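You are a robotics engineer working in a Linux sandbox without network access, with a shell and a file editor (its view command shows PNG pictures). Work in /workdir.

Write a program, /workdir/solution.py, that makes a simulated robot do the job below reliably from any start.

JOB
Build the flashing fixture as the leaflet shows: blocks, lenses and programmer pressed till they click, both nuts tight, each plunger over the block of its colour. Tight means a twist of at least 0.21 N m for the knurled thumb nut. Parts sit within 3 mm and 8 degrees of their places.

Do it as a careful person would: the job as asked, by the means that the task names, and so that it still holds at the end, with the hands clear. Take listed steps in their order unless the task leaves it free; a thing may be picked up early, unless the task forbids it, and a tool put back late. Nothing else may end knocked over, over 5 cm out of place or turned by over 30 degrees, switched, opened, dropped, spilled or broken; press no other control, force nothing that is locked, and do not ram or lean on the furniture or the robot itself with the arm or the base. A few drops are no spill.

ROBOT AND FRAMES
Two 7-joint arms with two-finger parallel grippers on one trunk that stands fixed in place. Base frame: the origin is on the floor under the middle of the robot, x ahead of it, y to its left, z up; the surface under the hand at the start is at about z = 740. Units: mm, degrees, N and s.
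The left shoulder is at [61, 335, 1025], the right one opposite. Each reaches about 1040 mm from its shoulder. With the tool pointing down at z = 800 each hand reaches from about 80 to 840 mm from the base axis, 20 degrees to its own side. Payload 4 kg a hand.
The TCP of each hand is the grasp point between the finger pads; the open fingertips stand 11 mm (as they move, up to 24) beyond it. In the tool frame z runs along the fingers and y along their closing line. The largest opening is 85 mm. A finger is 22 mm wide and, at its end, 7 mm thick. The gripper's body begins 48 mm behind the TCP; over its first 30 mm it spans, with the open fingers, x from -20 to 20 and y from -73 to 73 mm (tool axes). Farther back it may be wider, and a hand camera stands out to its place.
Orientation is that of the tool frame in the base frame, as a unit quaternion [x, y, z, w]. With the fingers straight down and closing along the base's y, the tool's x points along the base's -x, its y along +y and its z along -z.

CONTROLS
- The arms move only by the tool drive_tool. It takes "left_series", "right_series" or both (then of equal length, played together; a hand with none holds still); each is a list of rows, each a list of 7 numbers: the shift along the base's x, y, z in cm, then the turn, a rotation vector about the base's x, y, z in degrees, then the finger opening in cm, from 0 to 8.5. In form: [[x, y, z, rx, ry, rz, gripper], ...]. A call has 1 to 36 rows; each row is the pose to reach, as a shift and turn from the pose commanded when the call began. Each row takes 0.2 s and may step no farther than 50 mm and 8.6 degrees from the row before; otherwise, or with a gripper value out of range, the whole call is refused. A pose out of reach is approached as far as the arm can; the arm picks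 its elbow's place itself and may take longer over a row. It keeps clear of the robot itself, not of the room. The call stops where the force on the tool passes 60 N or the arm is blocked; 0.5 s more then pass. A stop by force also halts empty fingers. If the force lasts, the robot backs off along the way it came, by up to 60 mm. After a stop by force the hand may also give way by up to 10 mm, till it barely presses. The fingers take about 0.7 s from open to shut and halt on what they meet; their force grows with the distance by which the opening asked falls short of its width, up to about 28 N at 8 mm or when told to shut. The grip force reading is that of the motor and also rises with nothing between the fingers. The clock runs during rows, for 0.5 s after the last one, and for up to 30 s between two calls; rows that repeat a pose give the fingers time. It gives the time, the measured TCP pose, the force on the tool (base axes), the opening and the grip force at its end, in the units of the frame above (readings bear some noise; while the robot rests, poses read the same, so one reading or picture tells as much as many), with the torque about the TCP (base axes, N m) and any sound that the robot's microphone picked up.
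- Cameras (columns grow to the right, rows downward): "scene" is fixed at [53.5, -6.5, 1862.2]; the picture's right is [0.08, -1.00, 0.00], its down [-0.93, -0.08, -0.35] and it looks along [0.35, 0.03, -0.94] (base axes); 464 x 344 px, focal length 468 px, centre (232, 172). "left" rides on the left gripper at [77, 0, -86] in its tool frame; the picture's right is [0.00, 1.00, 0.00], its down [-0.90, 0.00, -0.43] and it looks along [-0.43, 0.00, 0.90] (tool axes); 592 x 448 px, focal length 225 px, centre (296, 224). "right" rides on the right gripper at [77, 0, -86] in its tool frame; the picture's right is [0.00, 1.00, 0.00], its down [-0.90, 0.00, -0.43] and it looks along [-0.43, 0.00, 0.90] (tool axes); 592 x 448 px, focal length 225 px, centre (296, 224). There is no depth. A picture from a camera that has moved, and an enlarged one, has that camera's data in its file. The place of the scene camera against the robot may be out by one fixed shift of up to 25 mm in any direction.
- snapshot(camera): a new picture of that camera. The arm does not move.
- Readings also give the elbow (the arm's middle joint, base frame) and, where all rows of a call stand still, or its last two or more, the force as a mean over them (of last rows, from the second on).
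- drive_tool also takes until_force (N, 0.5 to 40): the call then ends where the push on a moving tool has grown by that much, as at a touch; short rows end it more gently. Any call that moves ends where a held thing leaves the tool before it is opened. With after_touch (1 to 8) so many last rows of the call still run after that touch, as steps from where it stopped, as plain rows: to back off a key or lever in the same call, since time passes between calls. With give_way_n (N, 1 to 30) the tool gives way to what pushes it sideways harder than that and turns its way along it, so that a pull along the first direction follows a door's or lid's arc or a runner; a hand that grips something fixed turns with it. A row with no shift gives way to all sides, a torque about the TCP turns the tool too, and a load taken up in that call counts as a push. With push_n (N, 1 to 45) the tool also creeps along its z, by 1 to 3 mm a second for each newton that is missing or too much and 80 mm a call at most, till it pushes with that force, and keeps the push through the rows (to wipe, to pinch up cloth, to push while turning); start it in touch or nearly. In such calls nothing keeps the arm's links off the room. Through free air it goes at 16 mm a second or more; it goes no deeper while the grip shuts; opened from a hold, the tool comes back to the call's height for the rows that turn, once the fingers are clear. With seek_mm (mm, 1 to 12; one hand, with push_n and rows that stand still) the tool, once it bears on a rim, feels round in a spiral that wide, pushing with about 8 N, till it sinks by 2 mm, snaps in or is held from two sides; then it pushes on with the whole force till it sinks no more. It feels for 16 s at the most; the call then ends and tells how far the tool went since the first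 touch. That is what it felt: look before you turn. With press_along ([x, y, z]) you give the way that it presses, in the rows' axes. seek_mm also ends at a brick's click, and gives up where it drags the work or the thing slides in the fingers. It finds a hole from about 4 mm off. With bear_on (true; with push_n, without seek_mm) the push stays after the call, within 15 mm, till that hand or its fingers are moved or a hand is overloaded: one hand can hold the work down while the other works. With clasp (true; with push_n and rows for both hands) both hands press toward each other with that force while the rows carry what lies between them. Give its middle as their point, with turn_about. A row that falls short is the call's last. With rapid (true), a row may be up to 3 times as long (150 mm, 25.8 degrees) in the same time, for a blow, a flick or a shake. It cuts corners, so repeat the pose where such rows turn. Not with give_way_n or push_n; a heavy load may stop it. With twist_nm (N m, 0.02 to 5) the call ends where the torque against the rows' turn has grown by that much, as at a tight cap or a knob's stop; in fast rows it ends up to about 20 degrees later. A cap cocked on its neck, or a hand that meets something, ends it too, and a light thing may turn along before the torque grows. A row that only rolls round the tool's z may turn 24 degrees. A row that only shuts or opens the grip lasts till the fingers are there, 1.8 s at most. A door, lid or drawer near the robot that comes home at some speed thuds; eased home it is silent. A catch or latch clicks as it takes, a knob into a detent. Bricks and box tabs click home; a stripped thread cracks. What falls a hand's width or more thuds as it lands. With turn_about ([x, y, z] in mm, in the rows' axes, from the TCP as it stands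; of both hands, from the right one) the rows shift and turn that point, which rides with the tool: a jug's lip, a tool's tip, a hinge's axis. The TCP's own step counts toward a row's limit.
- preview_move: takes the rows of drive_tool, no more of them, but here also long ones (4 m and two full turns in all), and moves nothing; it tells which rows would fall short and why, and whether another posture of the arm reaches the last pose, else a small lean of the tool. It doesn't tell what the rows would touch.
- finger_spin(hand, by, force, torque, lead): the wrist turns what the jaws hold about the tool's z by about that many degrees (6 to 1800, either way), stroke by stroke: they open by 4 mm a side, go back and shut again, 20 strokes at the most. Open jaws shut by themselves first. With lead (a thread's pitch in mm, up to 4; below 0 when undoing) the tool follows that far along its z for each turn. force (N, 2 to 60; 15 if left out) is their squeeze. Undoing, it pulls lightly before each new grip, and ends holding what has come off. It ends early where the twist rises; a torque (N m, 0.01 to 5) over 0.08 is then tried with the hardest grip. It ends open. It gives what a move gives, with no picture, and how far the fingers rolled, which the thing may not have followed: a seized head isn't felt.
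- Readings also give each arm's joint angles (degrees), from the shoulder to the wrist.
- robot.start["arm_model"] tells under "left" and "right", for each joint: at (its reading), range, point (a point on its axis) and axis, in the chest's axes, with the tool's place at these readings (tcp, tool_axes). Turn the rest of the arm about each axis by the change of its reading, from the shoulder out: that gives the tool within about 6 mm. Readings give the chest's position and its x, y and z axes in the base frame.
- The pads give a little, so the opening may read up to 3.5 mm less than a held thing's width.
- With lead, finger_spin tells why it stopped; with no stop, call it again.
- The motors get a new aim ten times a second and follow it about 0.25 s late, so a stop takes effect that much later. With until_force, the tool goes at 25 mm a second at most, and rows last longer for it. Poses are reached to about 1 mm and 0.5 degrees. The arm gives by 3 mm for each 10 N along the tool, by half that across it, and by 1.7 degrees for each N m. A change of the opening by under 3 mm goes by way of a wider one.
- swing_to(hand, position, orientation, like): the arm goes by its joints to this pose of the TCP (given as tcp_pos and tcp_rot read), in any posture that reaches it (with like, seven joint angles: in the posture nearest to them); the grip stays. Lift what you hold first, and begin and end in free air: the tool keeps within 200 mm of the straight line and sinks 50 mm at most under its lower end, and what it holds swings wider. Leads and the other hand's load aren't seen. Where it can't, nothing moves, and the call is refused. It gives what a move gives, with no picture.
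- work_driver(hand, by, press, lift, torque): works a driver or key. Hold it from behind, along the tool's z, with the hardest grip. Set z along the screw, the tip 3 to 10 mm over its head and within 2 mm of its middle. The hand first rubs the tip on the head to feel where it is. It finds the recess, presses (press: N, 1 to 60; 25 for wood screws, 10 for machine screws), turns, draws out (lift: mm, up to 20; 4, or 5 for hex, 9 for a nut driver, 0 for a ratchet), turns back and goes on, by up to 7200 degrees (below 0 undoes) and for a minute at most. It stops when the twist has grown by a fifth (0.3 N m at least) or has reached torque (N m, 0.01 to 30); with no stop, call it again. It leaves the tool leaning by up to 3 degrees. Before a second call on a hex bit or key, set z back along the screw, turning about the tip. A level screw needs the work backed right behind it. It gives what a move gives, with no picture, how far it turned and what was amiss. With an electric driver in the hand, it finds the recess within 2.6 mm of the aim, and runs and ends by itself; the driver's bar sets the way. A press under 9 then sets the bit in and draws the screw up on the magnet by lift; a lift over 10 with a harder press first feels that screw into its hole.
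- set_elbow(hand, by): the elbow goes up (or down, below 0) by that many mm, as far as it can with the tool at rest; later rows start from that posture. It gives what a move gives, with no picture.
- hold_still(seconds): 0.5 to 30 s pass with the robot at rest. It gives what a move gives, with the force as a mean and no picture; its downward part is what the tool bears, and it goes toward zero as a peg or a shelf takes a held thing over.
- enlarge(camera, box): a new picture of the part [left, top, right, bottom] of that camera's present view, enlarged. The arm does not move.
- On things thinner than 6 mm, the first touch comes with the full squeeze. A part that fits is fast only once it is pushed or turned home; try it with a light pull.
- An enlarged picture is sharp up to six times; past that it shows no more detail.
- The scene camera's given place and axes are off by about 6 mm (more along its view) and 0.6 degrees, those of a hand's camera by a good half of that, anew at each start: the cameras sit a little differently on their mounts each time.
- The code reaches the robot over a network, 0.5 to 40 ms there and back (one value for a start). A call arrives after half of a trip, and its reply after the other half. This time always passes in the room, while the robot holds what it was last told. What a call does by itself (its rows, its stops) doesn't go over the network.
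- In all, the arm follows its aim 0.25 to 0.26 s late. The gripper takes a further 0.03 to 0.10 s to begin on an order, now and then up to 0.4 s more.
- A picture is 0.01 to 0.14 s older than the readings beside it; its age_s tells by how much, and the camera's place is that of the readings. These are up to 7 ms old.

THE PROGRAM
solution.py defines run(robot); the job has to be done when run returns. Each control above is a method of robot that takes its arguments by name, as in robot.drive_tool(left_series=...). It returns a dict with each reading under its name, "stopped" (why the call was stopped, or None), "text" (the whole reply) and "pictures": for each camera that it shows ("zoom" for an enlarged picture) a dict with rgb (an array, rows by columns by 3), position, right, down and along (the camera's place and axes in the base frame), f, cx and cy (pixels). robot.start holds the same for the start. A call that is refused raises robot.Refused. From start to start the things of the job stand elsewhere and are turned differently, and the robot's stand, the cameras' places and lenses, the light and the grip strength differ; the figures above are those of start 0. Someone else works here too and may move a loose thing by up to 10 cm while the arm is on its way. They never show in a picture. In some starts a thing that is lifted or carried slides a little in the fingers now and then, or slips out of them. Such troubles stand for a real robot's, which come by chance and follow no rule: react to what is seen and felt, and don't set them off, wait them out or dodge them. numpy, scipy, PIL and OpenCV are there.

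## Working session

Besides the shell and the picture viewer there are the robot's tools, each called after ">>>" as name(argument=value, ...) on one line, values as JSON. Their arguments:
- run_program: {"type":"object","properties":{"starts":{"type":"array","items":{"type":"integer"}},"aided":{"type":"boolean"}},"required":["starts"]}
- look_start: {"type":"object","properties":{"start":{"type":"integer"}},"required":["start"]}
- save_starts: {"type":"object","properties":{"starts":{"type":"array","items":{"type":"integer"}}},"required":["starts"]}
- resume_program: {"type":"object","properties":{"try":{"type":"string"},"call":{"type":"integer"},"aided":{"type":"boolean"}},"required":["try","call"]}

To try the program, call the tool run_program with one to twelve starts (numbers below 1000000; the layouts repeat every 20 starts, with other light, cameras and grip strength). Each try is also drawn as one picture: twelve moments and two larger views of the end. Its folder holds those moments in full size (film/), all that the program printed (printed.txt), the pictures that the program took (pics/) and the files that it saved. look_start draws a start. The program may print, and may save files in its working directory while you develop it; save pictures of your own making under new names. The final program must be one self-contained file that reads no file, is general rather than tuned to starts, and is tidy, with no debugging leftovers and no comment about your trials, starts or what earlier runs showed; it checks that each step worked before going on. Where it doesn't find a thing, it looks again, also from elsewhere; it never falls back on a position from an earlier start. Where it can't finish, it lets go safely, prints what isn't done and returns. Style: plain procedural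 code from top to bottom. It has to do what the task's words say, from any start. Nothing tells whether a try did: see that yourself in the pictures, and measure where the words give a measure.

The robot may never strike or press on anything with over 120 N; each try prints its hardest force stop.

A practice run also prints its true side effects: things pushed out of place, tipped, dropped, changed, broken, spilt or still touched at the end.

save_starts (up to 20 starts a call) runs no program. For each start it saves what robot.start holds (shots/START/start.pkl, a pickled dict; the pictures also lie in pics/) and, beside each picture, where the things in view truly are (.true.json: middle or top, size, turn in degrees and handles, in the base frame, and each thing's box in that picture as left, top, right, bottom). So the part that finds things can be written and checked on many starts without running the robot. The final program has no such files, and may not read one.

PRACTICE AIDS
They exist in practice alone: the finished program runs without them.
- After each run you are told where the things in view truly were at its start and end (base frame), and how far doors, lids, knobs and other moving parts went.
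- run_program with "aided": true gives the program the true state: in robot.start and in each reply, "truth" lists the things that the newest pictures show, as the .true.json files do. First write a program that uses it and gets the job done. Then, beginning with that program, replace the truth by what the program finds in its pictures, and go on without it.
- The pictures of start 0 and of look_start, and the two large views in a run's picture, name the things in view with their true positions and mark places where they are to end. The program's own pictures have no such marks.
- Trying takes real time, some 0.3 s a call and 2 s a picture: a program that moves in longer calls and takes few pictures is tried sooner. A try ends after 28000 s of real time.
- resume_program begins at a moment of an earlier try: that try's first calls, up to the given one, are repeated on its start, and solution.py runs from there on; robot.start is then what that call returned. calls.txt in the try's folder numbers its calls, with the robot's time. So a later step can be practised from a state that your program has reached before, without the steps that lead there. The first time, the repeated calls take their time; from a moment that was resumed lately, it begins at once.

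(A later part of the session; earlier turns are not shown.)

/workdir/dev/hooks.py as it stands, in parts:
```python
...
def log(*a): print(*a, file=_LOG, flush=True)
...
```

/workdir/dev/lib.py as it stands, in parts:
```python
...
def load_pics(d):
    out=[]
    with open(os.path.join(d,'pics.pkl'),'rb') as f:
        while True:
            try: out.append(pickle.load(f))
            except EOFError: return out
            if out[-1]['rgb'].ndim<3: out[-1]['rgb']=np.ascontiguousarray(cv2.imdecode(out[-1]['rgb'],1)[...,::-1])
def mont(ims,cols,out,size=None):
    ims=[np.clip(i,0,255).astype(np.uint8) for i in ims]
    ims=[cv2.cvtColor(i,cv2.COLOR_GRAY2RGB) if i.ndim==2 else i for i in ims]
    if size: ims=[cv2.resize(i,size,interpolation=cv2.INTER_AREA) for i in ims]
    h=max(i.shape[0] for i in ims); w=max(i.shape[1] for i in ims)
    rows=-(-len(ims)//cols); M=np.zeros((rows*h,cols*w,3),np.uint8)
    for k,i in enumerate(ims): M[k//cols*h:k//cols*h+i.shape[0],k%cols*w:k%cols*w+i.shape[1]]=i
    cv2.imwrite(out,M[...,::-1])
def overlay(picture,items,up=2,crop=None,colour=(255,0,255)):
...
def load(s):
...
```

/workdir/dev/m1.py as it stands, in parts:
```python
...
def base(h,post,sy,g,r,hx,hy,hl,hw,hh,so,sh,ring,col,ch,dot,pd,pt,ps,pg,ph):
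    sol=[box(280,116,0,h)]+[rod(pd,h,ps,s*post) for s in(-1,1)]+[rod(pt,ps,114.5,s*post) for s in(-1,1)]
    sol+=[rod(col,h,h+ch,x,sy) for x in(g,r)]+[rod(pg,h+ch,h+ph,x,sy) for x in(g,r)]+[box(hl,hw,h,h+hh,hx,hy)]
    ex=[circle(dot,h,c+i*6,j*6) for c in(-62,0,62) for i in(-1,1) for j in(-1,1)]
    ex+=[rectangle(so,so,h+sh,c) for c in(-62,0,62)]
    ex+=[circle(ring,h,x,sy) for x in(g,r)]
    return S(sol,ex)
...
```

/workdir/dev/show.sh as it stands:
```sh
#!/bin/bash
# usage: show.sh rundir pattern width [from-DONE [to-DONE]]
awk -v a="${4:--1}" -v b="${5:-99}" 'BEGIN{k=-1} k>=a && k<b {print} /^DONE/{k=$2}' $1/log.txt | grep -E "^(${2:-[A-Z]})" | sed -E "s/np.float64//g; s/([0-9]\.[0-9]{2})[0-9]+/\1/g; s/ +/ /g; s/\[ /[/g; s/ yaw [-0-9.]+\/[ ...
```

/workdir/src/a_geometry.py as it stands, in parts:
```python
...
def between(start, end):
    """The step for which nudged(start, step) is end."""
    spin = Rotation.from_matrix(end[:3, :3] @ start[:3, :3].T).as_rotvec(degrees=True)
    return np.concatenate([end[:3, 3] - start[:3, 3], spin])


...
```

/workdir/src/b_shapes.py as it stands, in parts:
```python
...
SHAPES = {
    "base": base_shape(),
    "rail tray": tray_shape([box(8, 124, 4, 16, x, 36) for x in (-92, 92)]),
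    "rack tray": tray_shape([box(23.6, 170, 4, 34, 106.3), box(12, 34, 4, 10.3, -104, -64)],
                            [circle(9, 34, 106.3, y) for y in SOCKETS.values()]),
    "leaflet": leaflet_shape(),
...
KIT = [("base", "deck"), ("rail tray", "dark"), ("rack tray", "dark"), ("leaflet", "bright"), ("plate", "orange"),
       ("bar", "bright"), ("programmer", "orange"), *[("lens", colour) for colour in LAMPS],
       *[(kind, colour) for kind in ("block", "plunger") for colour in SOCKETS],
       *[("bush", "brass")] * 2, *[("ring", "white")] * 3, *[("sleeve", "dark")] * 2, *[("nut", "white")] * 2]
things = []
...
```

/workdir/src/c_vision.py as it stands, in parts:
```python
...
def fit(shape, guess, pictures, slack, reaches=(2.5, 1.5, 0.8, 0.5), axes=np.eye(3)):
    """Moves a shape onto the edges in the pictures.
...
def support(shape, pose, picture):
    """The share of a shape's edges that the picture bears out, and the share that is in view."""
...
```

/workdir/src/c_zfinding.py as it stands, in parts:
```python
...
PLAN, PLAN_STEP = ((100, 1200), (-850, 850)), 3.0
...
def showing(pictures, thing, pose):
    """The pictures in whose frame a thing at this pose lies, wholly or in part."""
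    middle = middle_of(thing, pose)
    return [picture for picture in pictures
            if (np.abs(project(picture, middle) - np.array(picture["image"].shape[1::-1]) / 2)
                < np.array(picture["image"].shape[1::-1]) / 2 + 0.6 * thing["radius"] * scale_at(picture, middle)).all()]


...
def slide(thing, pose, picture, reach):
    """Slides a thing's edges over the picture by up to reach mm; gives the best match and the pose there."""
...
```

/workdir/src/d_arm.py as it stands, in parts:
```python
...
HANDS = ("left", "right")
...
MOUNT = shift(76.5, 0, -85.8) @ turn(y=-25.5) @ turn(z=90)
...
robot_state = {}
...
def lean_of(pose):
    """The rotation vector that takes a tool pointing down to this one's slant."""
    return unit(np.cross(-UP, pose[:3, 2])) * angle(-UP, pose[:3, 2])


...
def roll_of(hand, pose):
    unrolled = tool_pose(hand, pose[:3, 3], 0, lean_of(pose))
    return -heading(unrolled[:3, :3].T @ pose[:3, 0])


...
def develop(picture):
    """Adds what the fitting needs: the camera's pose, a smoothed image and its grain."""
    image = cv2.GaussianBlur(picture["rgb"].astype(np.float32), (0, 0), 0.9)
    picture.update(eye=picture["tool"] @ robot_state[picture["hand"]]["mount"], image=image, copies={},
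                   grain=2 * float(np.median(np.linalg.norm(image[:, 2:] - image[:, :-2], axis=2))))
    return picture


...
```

```bash
cd /workdir; cat > dev/joints.py <<'E'
import re,sys,glob
for d in sorted(glob.glob(sys.argv[1])):
    last={}; out=[]; short=0; el=0
    for l in open(d+'/log.txt'):
        m=re.match(r"  #(\d+) \S+ \S+ drive \{'(left|right)_series': (\d+).*?\} (\[.*?\]) F.* j(\[.*?\])(.*)",l)
        el+=' set_e ' in l
        if not m: continue
        j=eval(m[5]); h=m[2]; short+='out of reach' in m[6]
        if h in last and (j[1]<5)!=(last[h][1][1]<5): out.append(f"   #{m[1]} {h} {last[h][0]} {last[h][1]} -> {m[4]} {j}")
        last[h]=(m[4],j)
    print(d,'short',short,'set_elbow',el); print('\n'.join(out[:3]))
E
python3 dev/joints.py 'runs/015_*'; for s in 100 103 104 105 107 110 118; do grep -h "out of reach" runs/015_start$s/log.txt | grep drive | head -2 | sed -E 's/F\[[^]]*\] g[^ ]*//; s/right hand out of reach, approached as far as the arm can//' | cut -c1-230; done
```

```text
runs/015_start100 short 10 set_elbow 12
   #4 left [377.5, 20.0, 1090.9] [33, 19, -17, 76, 5, 86, 131] -> [293.8, 398.2, 1094.4] [-3, -10, 11, 106, 2, 84, 31]
   #11 left [283.2, 159.5, 1098.9] [11, -4, -24, 100, -2, 84, -28] -> [543.2, 151.7, 1095.5] [11, 30, -17, 59, 8, 92, -24]
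   #24 right [290.5, -659.7, 1053.3] [-23, 15, 42, 91, -10, 78, 11] -> [282.9, -444.4, 1095.9] [-2, -10, 21, 106, 4, 84, 17]
runs/015_start103 short 1 set_elbow 10
   #5 left [499.4, 216.2, 1089.1] [-14, 26, -46, 74, 18, 88, 150] -> [306.6, 420.3, 1093.7] [-39, -7, -16, 104, -2, 83, 41]
   #12 left [284.2, 157.5, 1095.3] [-34, -7, -63, 100, -6, 83, -21] -> [545.7, 150.8, 1093.5] [-4, 37, -54, 58, 29, 97, -37]
   #26 right [288.8, -659.7, 1053.9] [-78, 16, -30, 89, 8, 78, -7] -> [284.1, -444.4, 1094.4] [-74, -10, -38, 104, -6, 84, 32]
runs/015_start104 short 0 set_elbow 11
   #3 right [435.7, -146.6, 1089.8] [-3, 19, -42, 80, 12, 85, 142] -> [338.3, -490.3, 1089.8] [-35, 2, -6, 97, 0, 82, 51]
   #4 right [338.3, -490.3, 1089.8] [-35, 2, -6, 97, 0, 82, 51] -> [290.1, -660.7, 1055.2] [-49, 13, 8, 90, -2, 77, 2]
   #5 left [488.2, 238.0, 1090.5] [-7, 20, -28, 77, 9, 86, 160] -> [306.3, 421.2, 1094.1] [-25, -7, -3, 104, -1, 83, 39]
runs/015_start105 short 5 set_elbow 31
   #5 left [511.7, 175.4, 1091.5] [-4, 28, -40, 68, 17, 90, 147] -> [308.6, 412.8, 1093.4] [-31, -7, -10, 104, -1, 83, 38]
   #12 left [284.7, 159.8, 1093.5] [-19, -5, -50, 100, -4, 83, -24] -> [544.8, 151.4, 1094.5] [-2, 35, -47, 58, 25, 96, -35]
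   #26 right [290.2, -662.0, 1053.7] [-53, 13, 3, 90, -1, 77, 1] -> [283.5, -442.6, 1093.3] [-38, -8, -9, 105, -1, 83, 24]
runs/015_start107 short 165 set_elbow 126
   #3 right [449.1, -95.9, 1090.6] [16, 21, -23, 74, 8, 86, 142] -> [341.2, -477.4, 1090.1] [-17, 1, 11, 98, 0, 82, 49]
   #4 right [341.2, -477.4, 1090.1] [-17, 1, 11, 98, 0, 82, 49] -> [289.6, -659.3, 1055.2] [-33, 14, 29, 90, -7, 78, 8]
   #5 left [511.3, 291.8, 1090.0] [-33, 34, -70, 73, 32, 93, 148] -> [309.0, 426.7, 1094.1] [-71, -7, -42, 102, -5, 83, 47]
runs/015_start110 short 33 set_elbow 64
   #3 right [422.7, -181.9, 1090.4] [-20, 19, -59, 85, 16, 85, 141] -> [334.6, -501.5, 1090.6] [-53, 2, -21, 96, 1, 82, 52]
   #4 right [334.6, -501.5, 1090.6] [-53, 2, -21, 96, 1, 82, 52] -> [289.6, -659.8, 1055.0] [-62, 14, -9, 90, 2, 77, -2]
   #5 left [421.1, 185.2, 1090.5] [-1, 12, -28, 86, 6, 83, 152] -> [299.4, 415.5, 1094.1] [-25, -8, -4, 105, -1, 83, 38]
runs/015_start117 short 10 set_elbow 39
   #5 left [373.1, 50.0, 1089.7] [38, 15, -5, 81, 1, 84, 137] -> [292.8, 401.7, 1094.3] [5, -10, 18, 106, 3, 84, 30]
   #12 left [283.5, 156.6, 1093.7] [21, -4, -16, 101, -1, 82, -30] -> [544.4, 154.6, 1093.4] [15, 29, -9, 59, 4, 92, -21]
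   #25 right [290.4, -661.1, 1053.4] [-79, 16, -32, 89, 9, 78, -8] -> [283.3, -444.3, 1094.1] [-76, -10, -39, 104, -6, 84, 33]
runs/015_start118 short 1 set_elbow 6
   #4 left [542.3, -35.4, 1089.8] [33, 46, -15, 29, 11, 105, 139] -> [309.7, 398.9, 1095.8] [-1, -8, 13, 104, 2, 84, 31]
   #11 left [283.5, 158.3, 1096.7] [13, -4, -22, 100, -1, 83, -28] -> [542.4, 153.5, 1092.4] [12, 29, -16, 60, 8, 91, -23]
   #24 right [289.1, -657.6, 1054.8] [-22, 15, 43, 91, -10, 78, 11] -> [281.4, -442.5, 1095.3] [0, -10, 22, 106, 4, 84, 16]
  #453 879.4 [1285] drive {'left_series': 19} [439.0, 144.8, 868.0]  j[-10, 90, -118, 105, 82, 118, 176] left hand out of reach, approached as far as the arm can: row 4 (row 4: joint 6, 7 at its end (1 is at the shoulder); short b
  #1242 4210.6 [9841] drive {'right_series': 21} [447.9, 103.1, 872.3]  j[80, 80, 106, 72, -85, 108, -175] : row 6 (row 6: joint 7 at its end (1 is at the shoulder); short by 2.0 mm and 7.0 degrees)
  #396 737.9 [1042] drive {'right_series': 22} [489.8, 143.8, 870.2]  j[73, 77, 97, 55, -83, 103, -176] : row 5 (row 5: joint 7 at its end (1 is at the shoulder); short by 0.0 mm and 3.0 degrees)
  #420 771.6 [1120] drive {'left_series': 21} [489.1, 244.3, 868.7]  j[-24, 90, -118, 102, 84, 117, 175] left hand out of reach, approached as far as the arm can: row 5 (row 5: joint 6, 7 at its end (1 is at the shoulder); short b
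  #422 832.9 [1223] drive {'left_series': 19} [487.7, 244.5, 867.8]  j[-24, 91, -118, 102, 84, 117, 175] left hand out of reach, approached as far as the arm can: row 4 (row 4: joint 6, 7 at its end (1 is at the shoulder); short b
  #21 38.2 [35] drive {'left_series': 8} [693.8, 441.0, 1094.0]  j[-175, -57, -86, 31, -78, 112, 29] left hand out of reach, approached as far as the arm can: row 5 (row 5: joint 1 at its end (1 is at the shoulder); short by 30.0 
  #23 40.0 [37] drive {'left_series': 4} [696.7, 439.5, 1093.8]  j[-175, -56, -90, 30, -75, 111, 28] left hand out of reach, approached as far as the arm can: row 1 (row 1: joint 1 at its end (1 is at the shoulder); short by 27.0 
  #40 62.9 [59] drive {'right_series': 8} [693.6, -439.3, 1094.5]  j[-176, -55, -93, 31, -72, 110, 29] : row 5 (row 5: joint 1 at its end (1 is at the shoulder); short by 31.0 mm and 2.0 degrees)
  #42 64.7 [60] drive {'right_series': 4} [696.9, -439.5, 1094.2]  j[-175, -57, -86, 31, -78, 112, 29] : row 1 (row 1: joint 1 at its end (1 is at the shoulder); short by 27.0 mm and 1.0 degrees)
  #415 794.7 [1150] drive {'right_series': 22} [488.3, 94.2, 868.1]  j[74, 80, 104, 67, -85, 106, -175] : row 5 (row 5: joint 7 at its end (1 is at the shoulder); short by 1.0 mm and 9.0 degrees)
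```

```bash
cd /workdir; dev/show.sh runs/015_start103 "FEED|SPIN|END|SEEK|LOSE|JOB|HOME" 130 15 | head -22; echo; dev/show.sh runs/015_start105 "FEED|SPIN|END|SEEK|LOSE|JOB|INSP" 130 15 | head -16;  echo; dev/show.sh runs/015_start104 "" 150 14 | head -22; grep -n "^DONE" runs/015_start100/log.txt | tail -1; dev/show.sh runs/015_start100 "LOSE|INSP|DONE|SLID|SEEK|TOP|BASE" 110 | head -30 | tr '\n' '|'
```

```text
JOB nut screw right 1.4 0.0 [0. 0. 27.1 -0. -180. -0. ]
FEED 12.22 [-2.5 -0.4 0.4]
FEED 7.22 [0.2 -0.5 0.7]
HOME True [-0.05 0.29 7.23 -0.03 0.16 0.06] [0.2 -0.5 0.7]
SPIN [0.35 0.49 4.93 0.08 -0.28 179.96] 900.0 None None
SPIN [-2.95 -3.11 2.83 0.27 0.04 -34.57] 0.0 the grip shut on nothing None
END nut [0.26 0.22 -1.79 -0.02 0.04 -0. ] [0.18 0.13 0.13 0.12 0.15 0.12 0.11] T[-21.9 -3.8 -6.3]
LOSE nut [[490. 145. 838.]] T[-22.1 -4. -4.5]
LOSE blue plunger [[387. 9. 748.]] T[-0.2 -9.4 -12.6] tilt 0.0/79
JOB nut screw right 1.6 0.0 [0. 0. 27.1 -0. -180. -0. ]
FEED 19.18 [-0.4 -0.5 -0.3]
FEED 18.88 [-0.3 -0.3 0.4]
SEEK [4.08 0.81 18.99 0.07 0.08 -0.34] [-1.5 1.7 4.8] None
FEED 18.88 [0.6 1.2 1.3]
SEEK [3.4 -2.9 19.09 -0.19 0.07 -0.75] [0.4 1.1 4.5] None
FEED 19.08 [0.6 0.1 3.1]
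SEEK [3. -2. 18.99 0.07 -0.18 0.07] [0.8 1.4 3. ] None
FEED 18.98 [-0.6 0.3 2.3]
SEEK [2.5 0. 18.89 0.01 0.18 1.09] [-1.4 0.9 2.7] None
FEED 18.88 [0.9 -1. 1.8]
SEEK [1. -3.5 18.99 0.58 0.08 1.09] [1.7 -0.1 3.5] None
HOME False [13.92 -7.66 18.99 0.58 0.08 1.09] [1.7 -0.1 3.5]

JOB nut screw left 1.3 0.0 [0. 0. 27.1 -0. -180. -0. ]
FEED 7.32 [0.8 0.4 -0.3]
SPIN [0.26 0.09 4.53 -0.63 0.48 150.12] 930.0 None None
SPIN [-0.14 0.69 2.03 -0.39 0.9 140.27] 700.0 None None
SPIN [0.26 0.19 1.83 0.01 0.55 140.17] 700.0 None None
SPIN [0.56 1.09 1.73 -0.16 -0.56 -110.55] 409.0 None None
SPIN [0.46 -0.31 4.03 -0.36 0.13 150.63] 930.0 None None
SPIN [-0.04 0.19 5.83 -0.74 0.49 140.42] 580.0 None None
SPIN [-0.44 0.19 11.73 1.37 -0.26 -136.93] 411.0 the grip shut on nothing None
END nut [0.06 -0.04 -0.26 0.03 0. -0. ] [0.93 0.94 0.4 0.42 0.38 0.38 0.2 ] T[-0.3 0. 0.1]
JOB nut screw left 1.2 0.0 [0. 0. 27.1 -0. -180. -0. ]
LOSE nut [[493. 243. 884.]] T[4.9 -2.7 46.4]
INSPECT nut 2 False
INSPECT nut 2 False
INSPECT nut 2 False
INSPECT nut 2 False

JOB bar slide left 1.4 0.0 [0. 0. 22.18 -0. -180. -0. ]
PICK bar [4.45 -0.59 0. 0. 0. -0.09] 0.37 T[8.4 -0.6 10.7]
LOSE bar [[505. 464. 772.]] T[3.9 -0. 15.7]
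INSPECT bar 2 ((0.93), (0.00), 'T[0. -0.2 0. ]')
SEARCH bar True
JOB bar slide left 2.3 0.0 [1.83 0. 21.79 -0. -156. -0. ]
PICK bar [0.01 0.59 0.02 -0. 0. -0.02] 0.99 T[0. 0.3 0. ]
GRIP bar [0.2 -0.33 -0.1 -0.01 -0.01 -0.03] 1.0
HAND bar [-0. -0.2 0.16] 0.40 T[0.2 0.3 2.2]
SLID [0.47 0.15 3.07 0. -0.35 0. ] 0.85 T[-0.4 -0.2 -0.8]
HOST [0.61 -0.39 0.01] (0.54, (0.24)) T[0.2 0.6 0.1]
ENTER [-0.27 -0.1 -0.11 0.05 0.45 -0.23]
FEED -0.80 [-3.4 -1.1 0.8]
HOME True [-0.37 -0.4 -0.81 -0.08 0.2 -0.03] [-3.4 -1.1 0.8]
END bar [-0.04 0.1 0.13 -0.06 0.07 -0.34] [0.18 0.18 0.08 0.06 0.04 0.04 0.02 0.03 0.02 0.03] T[0.2 -0.3 0.2]
LOSE bar [[462. 207. 828.]] T[0.2 -0.4 0.1]
LOSE nut [[378. 465. 759.]] T[-159.7 575.6 15.6]
LOSE nut [[312. 146. 747.]] T[-226.3 257.5 3.9]
INSPECT bar 2 False
INSPECT bar 2 ((0.64), (5.39), 'T[293.7 -88.2 -94.2] tilt 5.4/0')
SEARCH bar True
INSPECT nut 2 ((0.60), (89.81), 'T[202.1 495.5 35.9] tilt 89.8/0')
497:DONE 15 call 410 clock 724.9
DONE 0 call 67 clock 114.3|DONE 1 call 86 clock 160.6|TOP -3.93 snap|DONE 2 call 112 clock 208.6|TOP -0.42 snap|DONE 3 call 138 clock 255.1|DONE 4 call 158 clock 291.4|DONE 5 call 179 clock 330.5|DONE 6 call 199 clock 364.7|DONE 7 call 220 clock 403.7|DONE 8 call 241 clock 442.8|LOSE plate [[404. 386. 755.]] T[-1.1 -2.3 -1.4]|INSPECT plate 2 ((0.94), (0.00), 'T[-0.2 -0.8 -0.2]')|DONE 9 call 281 clock 507.0|DONE 10 call 302 clock 541.9|DONE 11 call 323 clock 578.0|DONE 12 call 344 clock 610.6|DONE 13 call 365 clock 648.3|DONE 14 call 386 clock 687.4|SLID [2.76 0.46 -3.61 0. -0.13 0.02] 0.91 T[-0.3 0.1 -0.2]|DONE 15 call 410 clock 724.9|INSPECT nut 2 ((0.97), (0.00), 'T[0.5 0.2 0.5]')|SEEK [-1.25 0.13 7. 0.02 -0.42 -1.88] [-1.1 2.3 4.9] None|LOSE nut [[440. 144. 838.]] T[1.2 8.6 -4.7]|INSPECT nut 2 False|INSPECT nut 2 ((0.62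), (90.15), 'T[-61.3 -202.7 -95.4] tilt 90.2/0')|INSPECT nut 2 ((0.97), (0.00), 'T[0.3 -0.7 0.5]')|BASE [-3.44 -12.73 -0.05 0.1 0.01 -0.51]|SEEK [4.94 2.11 19.31 0.22 0.2 0.6 ] [-0.2 1. 3. ] None|SEEK [4.3 -1.5 19.41 -0.03 0.13 -1.18] [1.3 1.7 4. ] None|
```

```bash
cd /workdir; f() { awk -v a=$2 -v b=$3 '/^  #/{n=substr($1,2)+0} n>=a && n<=b && /^  #/' runs/015_start$1/log.txt | sed -E "s/ \[[0-9]+\] / /; s/'(left|right)_series'/\1/; s/(left|right) hand out of reach, approached as far as the arm can/OUT/; s/\{'by.*0.35\}//; s/, / /g" | cut -c1-${4:-200}; }; f 105 417 432; echo; f 103 393 399; echo; grep -h "finge" runs/014_start*/log.txt | grep "^  #" | sed -E "s/ \[[0-9]+\] / /; s/\{'by.*0.35\}//; s/, / /g; s/F\[[^]]*\]//" | cut -c1-170 | head -24
```

```text
  #417 704.4 drive {left: 13 'until_force': 7} [490.0 244.6 875.5] F[0.2 0.4 -0.2] g30.0/24.3 j[25 29 20 104 -13 49 16]
  #418 705.5 drive {left: 2 'until_force': 8} [490.1 245.1 873.2] F[0.8 0.4 -0.3] g30.0/25.1 j[25 29 20 104 -13 49 16] stopped in row 2 (left hand): the force on the tool changed by as much as was ask
  #419 769.7 finge  [490.1 245.0 870.4] F[-1.0 -0.6 -1.2] g45.3/0.0 j[-26 44 -59 102 43 60 175] fingers rolled: 930.0 strokes: 6
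  #420 771.6 drive {left: 21} [489.1 244.3 868.7] F[0.3 0.2 0.1] g45.3/0.0 j[-24 90 -118 102 84 117 175] OUT: row 5 (row 5: joint 6 7 at its end (1 is at the shoulder); short by 1.0 mm and 6.0 degrees
  #421 831.1 finge  [489.7 245.6 867.9] F[-0.3 0.7 -0.2] g45.3/0.0 j[-30 53 -74 102 55 69 175] fingers rolled: 700.0 strokes: 5
  #422 832.9 drive {left: 19} [487.7 244.5 867.8] F[0.4 -1.6 0.3] g45.3/0.1 j[-24 91 -118 102 84 117 175] OUT: row 4 (row 4: joint 6 7 at its end (1 is at the shoulder); short by 2.0 mm and 10.0 degre
  #423 893.9 finge  [490.1 245.1 867.7] F[-0.8 0.5 1.0] g44.4/0.1 j[-30 53 -73 102 54 69 175] fingers rolled: 700.0 strokes: 5
  #424 895.6 drive {left: 19} [487.4 243.4 866.1] F[-0.3 0.4 0.4] g44.4/0.2 j[-24 91 -118 103 84 117 175] OUT: row 4 (row 4: joint 6 7 at its end (1 is at the shoulder); short by 2.0 mm and 9.0 degree
  #425 975.8 finge  [490.4 246.0 867.6] F[0.3 0.2 0.6] g45.0/0.1 j[-19 38 -45 102 32 53 85] fingers rolled: 409.0 strokes: 9
  #426 979.4 drive {left: 15} [489.4 244.9 869.1] F[0.5 -0.5 0.2] g45.0/0.1 j[2 30 -14 103 10 48 -6]
  #427 1054.2 finge  [490.3 244.6 869.9] F[-0.1 0.0 0.2] g45.4/0.0 j[-26 45 -61 102 45 61 173] fingers rolled: 930.0 strokes: 7
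  #428 1056.1 drive {left: 21} [488.0 244.0 868.1] F[0.1 -0.3 0.0] g45.4/0.1 j[-24 90 -118 102 84 117 175] OUT: row 5 (row 5: joint 6 7 at its end (1 is at the shoulder); short by 1.0 mm and 5.0 degre
  #429 1118.4 finge  [489.8 245.1 871.7] F[-0.2 0.3 0.7] g44.9/0.1 j[-30 52 -72 102 53 68 176] fingers rolled: 580.0 strokes: 6
  #430 1120.1 drive {left: 19} [488.8 245.2 871.2] F[0.2 1.3 -0.5] g44.9/0.1 j[-25 90 -118 102 84 117 176] OUT: row 4 (row 4: joint 6 7 at its end (1 is at the shoulder); short by 2.0 mm and 9.0 degre
  #431 1187.2 finge  [489.4 245.1 877.6] F[0.5 -0.5 0.4] g7.5/25.1 j[-25 43 -60 102 43 60 101] fingers rolled: 411.0 strokes: 6
  #432 1188.7 drive {left: 3} [488.5 244.6 877.4] F[-0.4 -0.2 -0.4] g37.3/0.1 j[-25 43 -60 102 43 60 101]

  #393 672.5 drive {right: 1 'until_force': 7} [490.2 144.8 877.6] F[-0.4 -0.9 -1.0] g29.9/38.8 j[47 54 -2 53 2 74 7]
  #394 673.4 drive {right: 2 'until_force': 8} [489.6 145.0 873.1] F[0.2 -0.5 0.7] g29.9/38.9 j[47 54 -2 53 2 74 6]
  #395 735.5 finge  [490.0 145.2 870.8] F[-0.4 0.5 -0.2] g44.2/0.1 j[59 55 29 54 -25 76 -160] fingers rolled: 900.0 strokes: 6
  #396 737.9 drive {right: 22} [489.8 143.8 870.2] F[0.2 0.3 -0.1] g43.9/0.0 j[73 77 97 55 -83 103 -176] OUT: row 5 (row 5: joint 7 at its end (1 is at the shoulder); short by 0.0 mm and 3.0 degrees)
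  #397 755.0 finge  [486.7 141.6 868.7] F[0.3 0.5 0.9] g0.4/31.2 j[72 66 72 57 -61 89 1] fingers rolled: 0.0 strokes: 0
  #398 756.6 drive {right: 3} [487.6 141.9 868.8] F[-0.5 0.0 -0.2] g36.9/0.0 j[72 66 72 56 -61 89 1]
  #399 757.9 drive {right: 4} [487.0 142.0 933.3] F[-0.4 -0.1 0.2] g36.9/0.1 j[70 62 72 50 -58 96 -2]

  #279 460.7 finge  [490.3 258.6 877.7]  g0.1/24.8 j[-4 30 -19 102 12 50 26] heard: thud fingers rolled: 210.0 strokes: 2
  #299 511.3 finge  [491.0 0.7 877.1]  g0.0/22.5 j[43 41 9 80 -7 61 -12] fingers rolled: 190.0 strokes: 2
  #146 281.0 finge  [602.7 122.6 873.2]  g44.9/0.0 j[-1 54 -48 70 39 71 165] fingers rolled: 910.0 strokes: 6
  #147 340.7 finge  [602.9 122.5 871.1]  g44.9/0.1 j[-1 54 -47 71 38 71 166] fingers rolled: 720.0 strokes: 5
  #148 400.3 finge  [603.3 123.1 868.9]  g44.9/0.2 j[-1 54 -47 71 38 70 166] fingers rolled: 720.0 strokes: 5
  #149 422.4 finge  [603.0 122.9 868.8]  g44.9/0.1 j[15 46 -11 72 8 63 31] fingers rolled: 11.0 strokes: 2
  #169 514.9 finge  [373.0 121.8 872.2]  g45.0/0.0 j[74 45 36 80 -28 64 -168] fingers rolled: 910.0 strokes: 6
  #170 575.2 finge  [372.7 122.0 870.5]  g45.0/0.2 j[75 45 35 80 -26 64 -169] fingers rolled: 720.0 strokes: 5
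  #171 634.9 finge  [373.5 122.2 868.4]  g45.0/0.1 j[73 45 34 80 -27 64 -169] fingers rolled: 720.0 strokes: 5
  #172 659.0 finge  [372.9 121.5 868.4]  g45.3/0.0 j[46 42 -15 80 11 59 -4] fingers rolled: 41.0 strokes: 2
  #144 270.6 finge  [540.0 295.5 874.8]  g44.6/0.1 j[-27 45 -53 93 39 62 171] fingers rolled: 930.0 strokes: 6
  #145 342.1 finge  [540.4 295.0 872.2]  g44.6/0.0 j[-27 46 -54 92 40 64 170] fingers rolled: 900.0 strokes: 6
  #146 406.9 finge  [539.9 295.1 870.9]  g44.6/0.2 j[-14 38 -29 93 21 56 87] fingers rolled: 608.0 strokes: 6
  #147 473.3 finge  [540.4 295.6 873.1]  g44.8/0.0 j[-20 41 -40 92 29 59 60] fingers rolled: 294.0 strokes: 9
  #168 527.5 finge  [529.8 63.2 882.6]  g0.0/20.6 j[39 49 -3 61 2 70 -5] fingers rolled: 180.0 strokes: 2
  #134 259.5 finge  [440.0 145.1 873.1]  g44.3/0.0 j[-14 45 -65 105 47 61 169] fingers rolled: 930.0 strokes: 6
  #135 331.3 finge  [439.7 146.0 870.3]  g44.3/0.0 j[-15 46 -66 105 47 61 170] fingers rolled: 900.0 strokes: 6
  #136 404.5 finge  [438.9 145.5 868.5]  g44.3/0.2 j[-3 34 -42 106 28 49 93] fingers rolled: 608.0 strokes: 7
  #137 428.6 finge  [439.4 145.4 869.1]  g44.3/0.0 j[-15 46 -66 106 48 61 171] fingers rolled: 90.0 strokes: 4
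  #158 520.6 finge  [440.6 -84.6 874.7]  g44.6/0.0 j[69 41 58 101 -40 61 -175] fingers rolled: 930.0 strokes: 6
  #159 592.6 finge  [439.4 -85.2 871.6]  g44.6/0.0 j[68 40 57 102 -40 60 -175] fingers rolled: 900.0 strokes: 6
  #160 657.5 finge  [440.0 -83.9 869.8]  g44.6/0.0 j[50 32 26 102 -18 50 -103] fingers rolled: 608.0 strokes: 6
  #161 699.7 finge  [439.6 -84.8 870.8]  g44.8/0.0 j[41 31 13 101 -9 49 -58] fingers rolled: 303.0 strokes: 5
  #305 516.5 finge  [490.1 147.2 884.3]  g0.0/27.6 j[39 56 -23 50 19 77 7] fingers rolled: 160.0 strokes: 2
```

```bash
cd /workdir; cat > dev/calls.sh <<'E'
#!/bin/bash
# usage: calls.sh rundir from to [width]
awk -v a=$2 -v b=$3 '/^  #/{n=substr($1,2)+0} n>=a && n<=b' $1/log.txt | sed -E "s/ \[[0-9]+\] / /; s/'(left|right)_series'/\1/; s/(left|right) hand out of reach, approached as far as the arm can/OUT/; s/\{'by.*0.35\}//; s/, / /g; s/ j\[[^]]*\]//; s/stopped in row/STOP/; s/the force on the tool changed by as much as was asked/force/; s/'until_force'/uf/; s/([0-9]\.[0-9]{2})[0-9]+/\1/g; s/ +/ /g" | cut -c1-${4:-150}
E
chmod +x dev/calls.sh; dev/calls.sh runs/015_start100 98 138 140; dev/show.sh runs/015_start104 "LARGE|SMALL|CAL" 400; for s in 100 103 105 107 110 118; do dev/show.sh runs/015_start$s "SMALL" 300; done
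```

```text
 #100 188.2 drive {right: 1} [438.9 29.6 813.2] F[0.0 -0.2 0.4] g23.9/33.8
 #101 189.1 drive {right: 2 uf: 6} [438.8 29.6 803.0] F[0.6 -0.4 -0.4] g23.9/33.7
ENTER [-2.3 -0.59 -1.66 0.11 -0.01 0.03]
 #102 193.1 drive {right: 17 uf: 12} [440.9 30.5 794.9] F[-0.1 0.4 2.3] g23.9/33.6 STOP 17 (right hand): force; the commanded pose now lies 
PRESS 12 1.24 
 #103 195.0 drive {right: 7 uf: 12} [440.8 30.3 793.9] F[-1.0 -2.6 12.4] g23.9/33.8
PRESS 12 0.24 
 #104 197.0 drive {right: 7 uf: 16} [440.8 30.3 793.8] F[-6.9 -5.3 24.9] g23.9/34.1
PRESS 16 0.14 
HOME True [-0.3 0.11 0.14 0.11 -0.24 0.03] [-6.9 -5.3 24.9]
 #105 198.1 drive {right: 3} [439.9 29.1 793.5] F[-0.4 -0.6 0.2] g31.1/0.1
 #106 199.4 drive {right: 4} [439.6 31.7 859.3] F[-0.2 -0.8 -0.2] g31.1/0.1
 pic 30 (call 108)
END yellow block [ 0.3 0.22 0.06 -0. 0.11 0.13] [0.97 0.97 0.97] T[ 0.3 -0.8 0.6] yaw -89.7/-90.0 tilt 0.2/0
 #109 201.4 drive {right: 2} [440.9 30.4 833.0] F[-0.2 -0.6 -0.3] g0.0/27.3
 #110 202.6 drive {right: 3 uf: 5} [440.4 29.1 819.4] F[-0.3 -1.1 -0.3] g0.0/27.2
 #111 207.3 drive {right: 22 uf: 15} [441.8 30.4 809.0] F[-0.9 -0.7 0.6] g0.0/24.0 heard: snap STOP 21 (right hand): force; the commanded po
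TOP -3.93 snap
 #112 208.6 drive {right: 4} [442.2 28.8 873.0] F[0.2 -0.3 -0.2] g0.0/23.9 heard: pop
DONE 2 call 112 clock 208.6
JOB blue block click left 1.9 0.0 [ 0. 0. 31.88 -0. -180. -0. ]
 #113 214.6 drive {right: 25} [291.2 -658.1 1052.9] F[-0.2 0.4 -0.2] g0.0/23.7
 #114 221.4 drive {left: 31} [277.4 -6.2 839.7] F[-0.9 -0.9 0.7] g40.0/0.1
 pic 31 (call 116)
PICK blue block [ 0.13 0.82 0. -0. -0. -0.3 ] 0.99 None
 #117 225.8 drive {left: 14 uf: 6} [276.7 -7.7 769.5] F[-0.3 0.5 -1.0] g40.0/0.1
 #118 227.2 drive {left: 2} [276.6 -7.5 769.4] F[-0.4 0.6 -0.2] g23.9/34.1
 pic 32 (call 120)
GRIP blue block [-0.72 -0.49 0.02 -0. 0.01 0.01] 0.85
 #121 229.6 drive {left: 4} [274.4 -7.0 835.6] F[0.3 0.7 -0.6] g23.9/33.9
 #122 231.7 drive {left: 8} [439.9 -33.6 844.5] F[0.4 1.0 0.1] g23.9/34.0
 pic 33 (call 124)
HAND blue block [-0. 0.02 0.02] 0.82 None
 pic 34 (call 125)
HOST [-0.71 -1.42 -0.23] (0.76 np.float64(0.41)) T[ 0.3 -0.4 0. ] yaw -90.0/-90.0 tilt 0.1/0
 #126 233.6 drive {left: 1} [438.3 -35.8 844.3] F[-0.4 -0.4 0.0] g23.9/34.3
 #127 235.7 drive {left: 8 uf: 6} [439.1 -35.9 803.7] F[-0.3 0.5 -0.4] g23.9/33.8
ENTER [ 0.33 -0.85 -0.88 0.29 0.17 -0.13]
 #128 239.6 drive {left: 17 uf: 12} [438.9 -35.2 794.7] F[0.0 2.7 2.0] g23.9/33.7 STOP 17 (left hand): force; the commanded pose now lies on
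PRESS 12 1.12 
 #129 241.9 drive {left: 7 uf: 12} [438.8 -35.2 794.7] F[-0.5 3.4 2.9] g23.9/34.0 STOP 7 (left hand): force; the commanded pose now lies on 
PRESS 12 1.12 
 #130 244.0 drive {left: 8 uf: 16} [439.0 -35.3 793.9] F[-1.3 6.5 15.4] g23.9/33.0
PRESS 16 0.32 
HOME True [ 0.23 -0.25 0.32 0.21 -0.24 -0.13] [-1.3 6.5 15.4]
 #131 245.2 drive {left: 3} [438.3 -36.0 792.3] F[3.4 0.1 0.1] g31.3/1.5
 #132 246.5 drive {left: 4} [437.5 -34.4 859.0] F[0.2 0.4 -0.3] g30.7/0.0
 pic 35 (call 134)
END blue block [ 0.1 0.01 0.16 0.03 0.03 -0.19] [0.96 0.96 0.96] None
 #135 248.5 drive {left: 2} [439.1 -33.9 832.1] F[1.0 0.1 -0.1] g0.0/27.1
 #136 249.6 drive {left: 3 uf: 5} [440.2 -35.0 820.5] F[-0.6 0.0 -0.1] g0.0/26.9
 #137 253.8 drive {left: 22 uf: 15} [440.5 -34.8 812.7] F[-0.2 1.6 2.3] g0.0/27.2 heard: snap STOP 18 (left hand): force; the commanded pose
TOP -0.42 snap
 #138 255.1 drive {left: 4} [441.0 -34.2 877.1] F[0.5 -0.1 -0.7] g0.0/27.9
DONE 3 call 138 clock 255.1
JOB programmer click right 1.0 0.0 [ 0. 0. 34.27 -0. -180. -0. ]
LARGE [(0.58), (0.91), (0.91), (0.51), (0.66), (0.56)]
CAL right [-0.1 6.94 -5.04 0.55 0.16 -1.1 ] T[0.1 -0.5 0.1]
CAL left [-4.77 2.83 9.56 -0.13 0.12 0.35] T[-0. -0.2 -0. ]
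SMALL [('programmer', (0.57)), ('red lens', (0.58)), ('red block', (0.6)), ('yellow block', (0.5)), ('blue block', (0.56)), ('red plunger', (0.48)), ('yellow plunger', (0.5)), ('blue plunger', (0.43)), ('bush', (0.49)), ('bush', (0.49)), ('ring', (0.48)), ('sleeve', (0.52)), ('nut', 0)]
SMALL [('red plunger', (0.6)), ('yellow plunger', (0.63)), ('blue plunger', (0.57))]
SMALL [('red plunger', (0.61)), ('yellow plunger', (0.66)), ('blue plunger', (0.7))]
SMALL [('programmer', 0), ('red plunger', (0.59)), ('yellow plunger', (0.56)), ('blue plunger', (0.62))]
SMALL [('red plunger', (0.72)), ('yellow plunger', (0.58)), ('blue plunger', (0.71))]
SMALL [('programmer', 0), ('red plunger', (0.56)), ('yellow plunger', (0.55)), ('blue plunger', (0.71))]
SMALL [('plate', (0.48)), ('bar', (0.42)), ('red plunger', (0.59)), ('yellow plunger', (0.54)), ('blue plunger', (0.54))]
```

```bash
cd /workdir; cat >> dev/lib.py <<'E'
def log(*a): pass
def truth_error(*a): return None
def load_state(d,k=0):
    d=glob.glob('/workdir/runs/'+d)[0]; P=load_pics(d); S=pickle.load(open(f'{d}/state{k}.pkl','rb'))
    things[:] = [dict(SHAPES[kind], kind=kind, paint=paint, **t) for (kind, paint),t in zip(KIT,S['things'])]
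    for h in HANDS: robot_state[h]=dict(S['arms'][h],held=None,grip=None)
    shape=(len(np.arange(*PLAN[1],PLAN_STEP)),len(np.arange(*PLAN[0],PLAN_STEP)))
    robot_state['table']=cv2.distanceTransform(np.unpackbits(S['table'])[:shape[0]*shape[1]].reshape(shape),cv2.DIST_L2,5)*PLAN_STEP
    return [develop(p) for p in P]
def known(p): return [(t,t['pose']) for t in things if t['pose'] is not None and len(showing([p],t,t['pose']))]
E
export OMP_NUM_THREADS=1 OPENBLAS_NUM_THREADS=1; python3 - <<'E'
exec(open('/workdir/dev/lib.py').read())
P=load_state('015_start104')
print([round(p['grain'],1) for p in P[:12]], robot_state['left']['grey'], robot_state['right']['grey'])
mont([overlay(P[i],known(P[i]),1) for i in (7,8)],2,'a.png')
E
dev/show.sh runs/015_start104 "INSP|SEARCH|LOSE" 90 -1 1 | head -12;  dev/show.sh runs/015_start104 "PICK" 200 | awk '{print $(NF-3), $NF}' | head -5
```

```text
[2.9, 2.7, 3.1, 2.8, 2.3, 2.9, 2.2, 2.6, 2.4, 2.1, 1.6, 2.0] [146.47 153.46 151.92] [135.94 141.74 141.5 ]
SEARCH nut True
INSPECT red block 2 ((0.98), (0.00), 'T[0. -0.3 0.2]')
SEARCH red block True
INSPECT red block 2 ((0.76), (0.00), 'T[-0.1 -1.9 0.2]')
SEARCH red block True
0.99 0.2]
0.99 0.2]
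0. None
0. None
0. None
```

View /workdir/a.png

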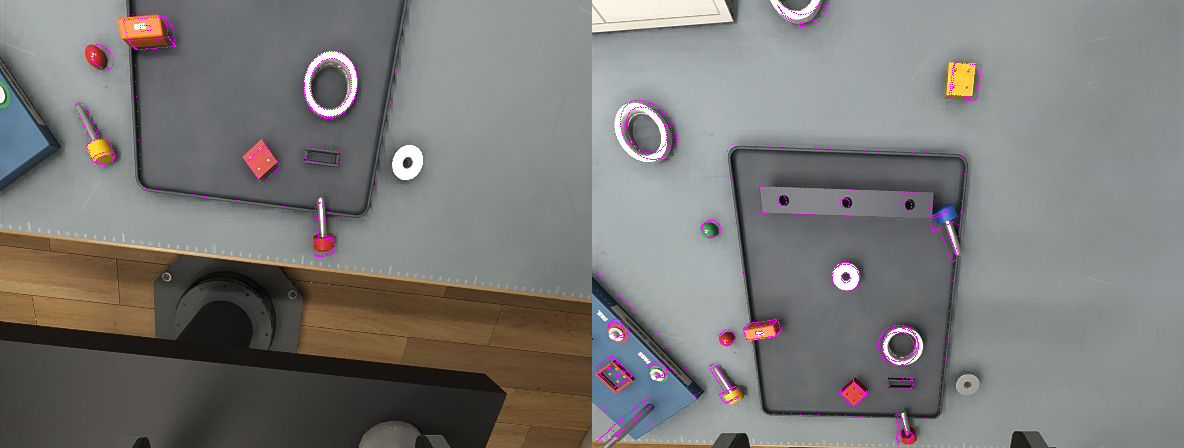

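```bash
cd /workdir; export OMP_NUM_THREADS=1 OPENBLAS_NUM_THREADS=1; python3 - <<'E'
exec(open('/workdir/dev/lib.py').read())
for run in ('015_start104','015_start118'):
  P=load_state(run); base=things[0]
  for p in P[:20]:
    if support(base,base['pose'],p)[1]>.3:
        pose,F=fit(base,slide(base,base['pose'],p,12)[1],[p],(4,4,.1,.1,.1,2),(2.5,1.5,1,.6))
        print(p['id'],p['hand'],round(p['f']),round(roll_of(p['hand'],p['tool'])),lean_of(p['tool'])[:2].round(),between(base['pose'],pose)[[0,1,5]],np.round(support(base,pose,p),2),np.round(support(base,base['pose'],p)[0],2))
  print([between(MOUNT,robot_state[h]['mount']) for h in HANDS])
E
```

```text
2 left 378 31 [-0.  0.] [ 0.26 -0.47  0.12] [0.82 0.63] 0.76
3 left 378 18 [-0.  0.] [0.49 1.36 0.07] [0.86 0.94] 0.52
4 left 380 -12 [-0. -0.] [-2.05  0.9   0.03] [0.91 0.9 ] 0.24
9 right 377 -18 [-0.  0.] [-9.13  2.19  2.02] [0.81 0.45] 0.33
13 right 544 -60 [-0.  0.] [ 0.32 -0.04  1.53] [0.96 0.66] 0.42
14 right 546 60 [ 10. -39.] [-1.34  0.82  0.62] [0.36 0.92] 0.33
15 right 545 60 [41.  1.] [ 1.36 -1.61  0.34] [0.48 0.8 ] 0.36
16 right 545 0 [-15. -20.] [ 0.12 -0.25  1.78] [0.89 0.67] 0.46
17 left 546 60 [-0. -0.] [-0.06 -0.04  0.01] [1.   0.57] 1.0
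18 left 546 -60 [ 20. -19.] [-0.11 -0.07  0.02] [0.97 0.75] 0.97
19 left 544 -60 [ 5. 17.] [ 0.11  0.12 -0.02] [0.91 0.76] 0.91
20 left 545 -60 [-27.  -4.] [ 0.02 -0.1   0.04] [0.91 0.73] 0.88
[array([-4.77,  2.83,  9.56, -0.13,  0.12,  0.35]), array([-0.1 ,  6.94, -5.04,  0.55,  0.16, -1.1 ])]
2 left 381 31 [ 0. -0.] [ 0.51  0.16 -0.09] [0.8  0.42] 0.68
3 left 376 18 [-0. -0.] [ 0.62 -0.24  0.  ] [0.87 0.93] 0.76
8 right 378 -31 [-0. -0.] [ 1.12  0.17 -0.29] [0.88 0.46] 0.53
9 right 376 -18 [-0. -0.] [ 0.91  0.36 -0.31] [0.93 1.  ] 0.66
13 right 549 -60 [ 0. -0.] [ 0.03  0.22 -0.28] [0.96 0.78] 0.73
14 right 547 60 [ -2. -41.] [-0.03  0.12 -0.3 ] [0.94 0.61] 0.86
15 right 546 60 [27.  5.] [ 0.09  0.22 -0.28] [0.93 0.7 ] 0.79
16 right 547 0 [-20. -15.] [ 0.14  0.13 -0.28] [0.95 0.73] 0.76
17 left 549 60 [0. 0.] [ 0.06 -0.04  0.02] [0.91 0.79] 0.91
18 left 543 -60 [ -1. -41.] [-0.01 -0.1  -0.01] [0.9  0.63] 0.9
19 left 542 -60 [-27.   6.] [-0.19  0.11 -0.02] [0.93 0.68] 0.92
20 left 549 0 [ 19. -16.] [ 0.13  0.07 -0.02] [0.9  0.71] 0.9
[array([-2.47,  0.86,  0.64,  0.12,  0.32,  0.39]), array([-3.95,  1.34,  3.6 ,  0.03, -0.12,  0.39])]
```

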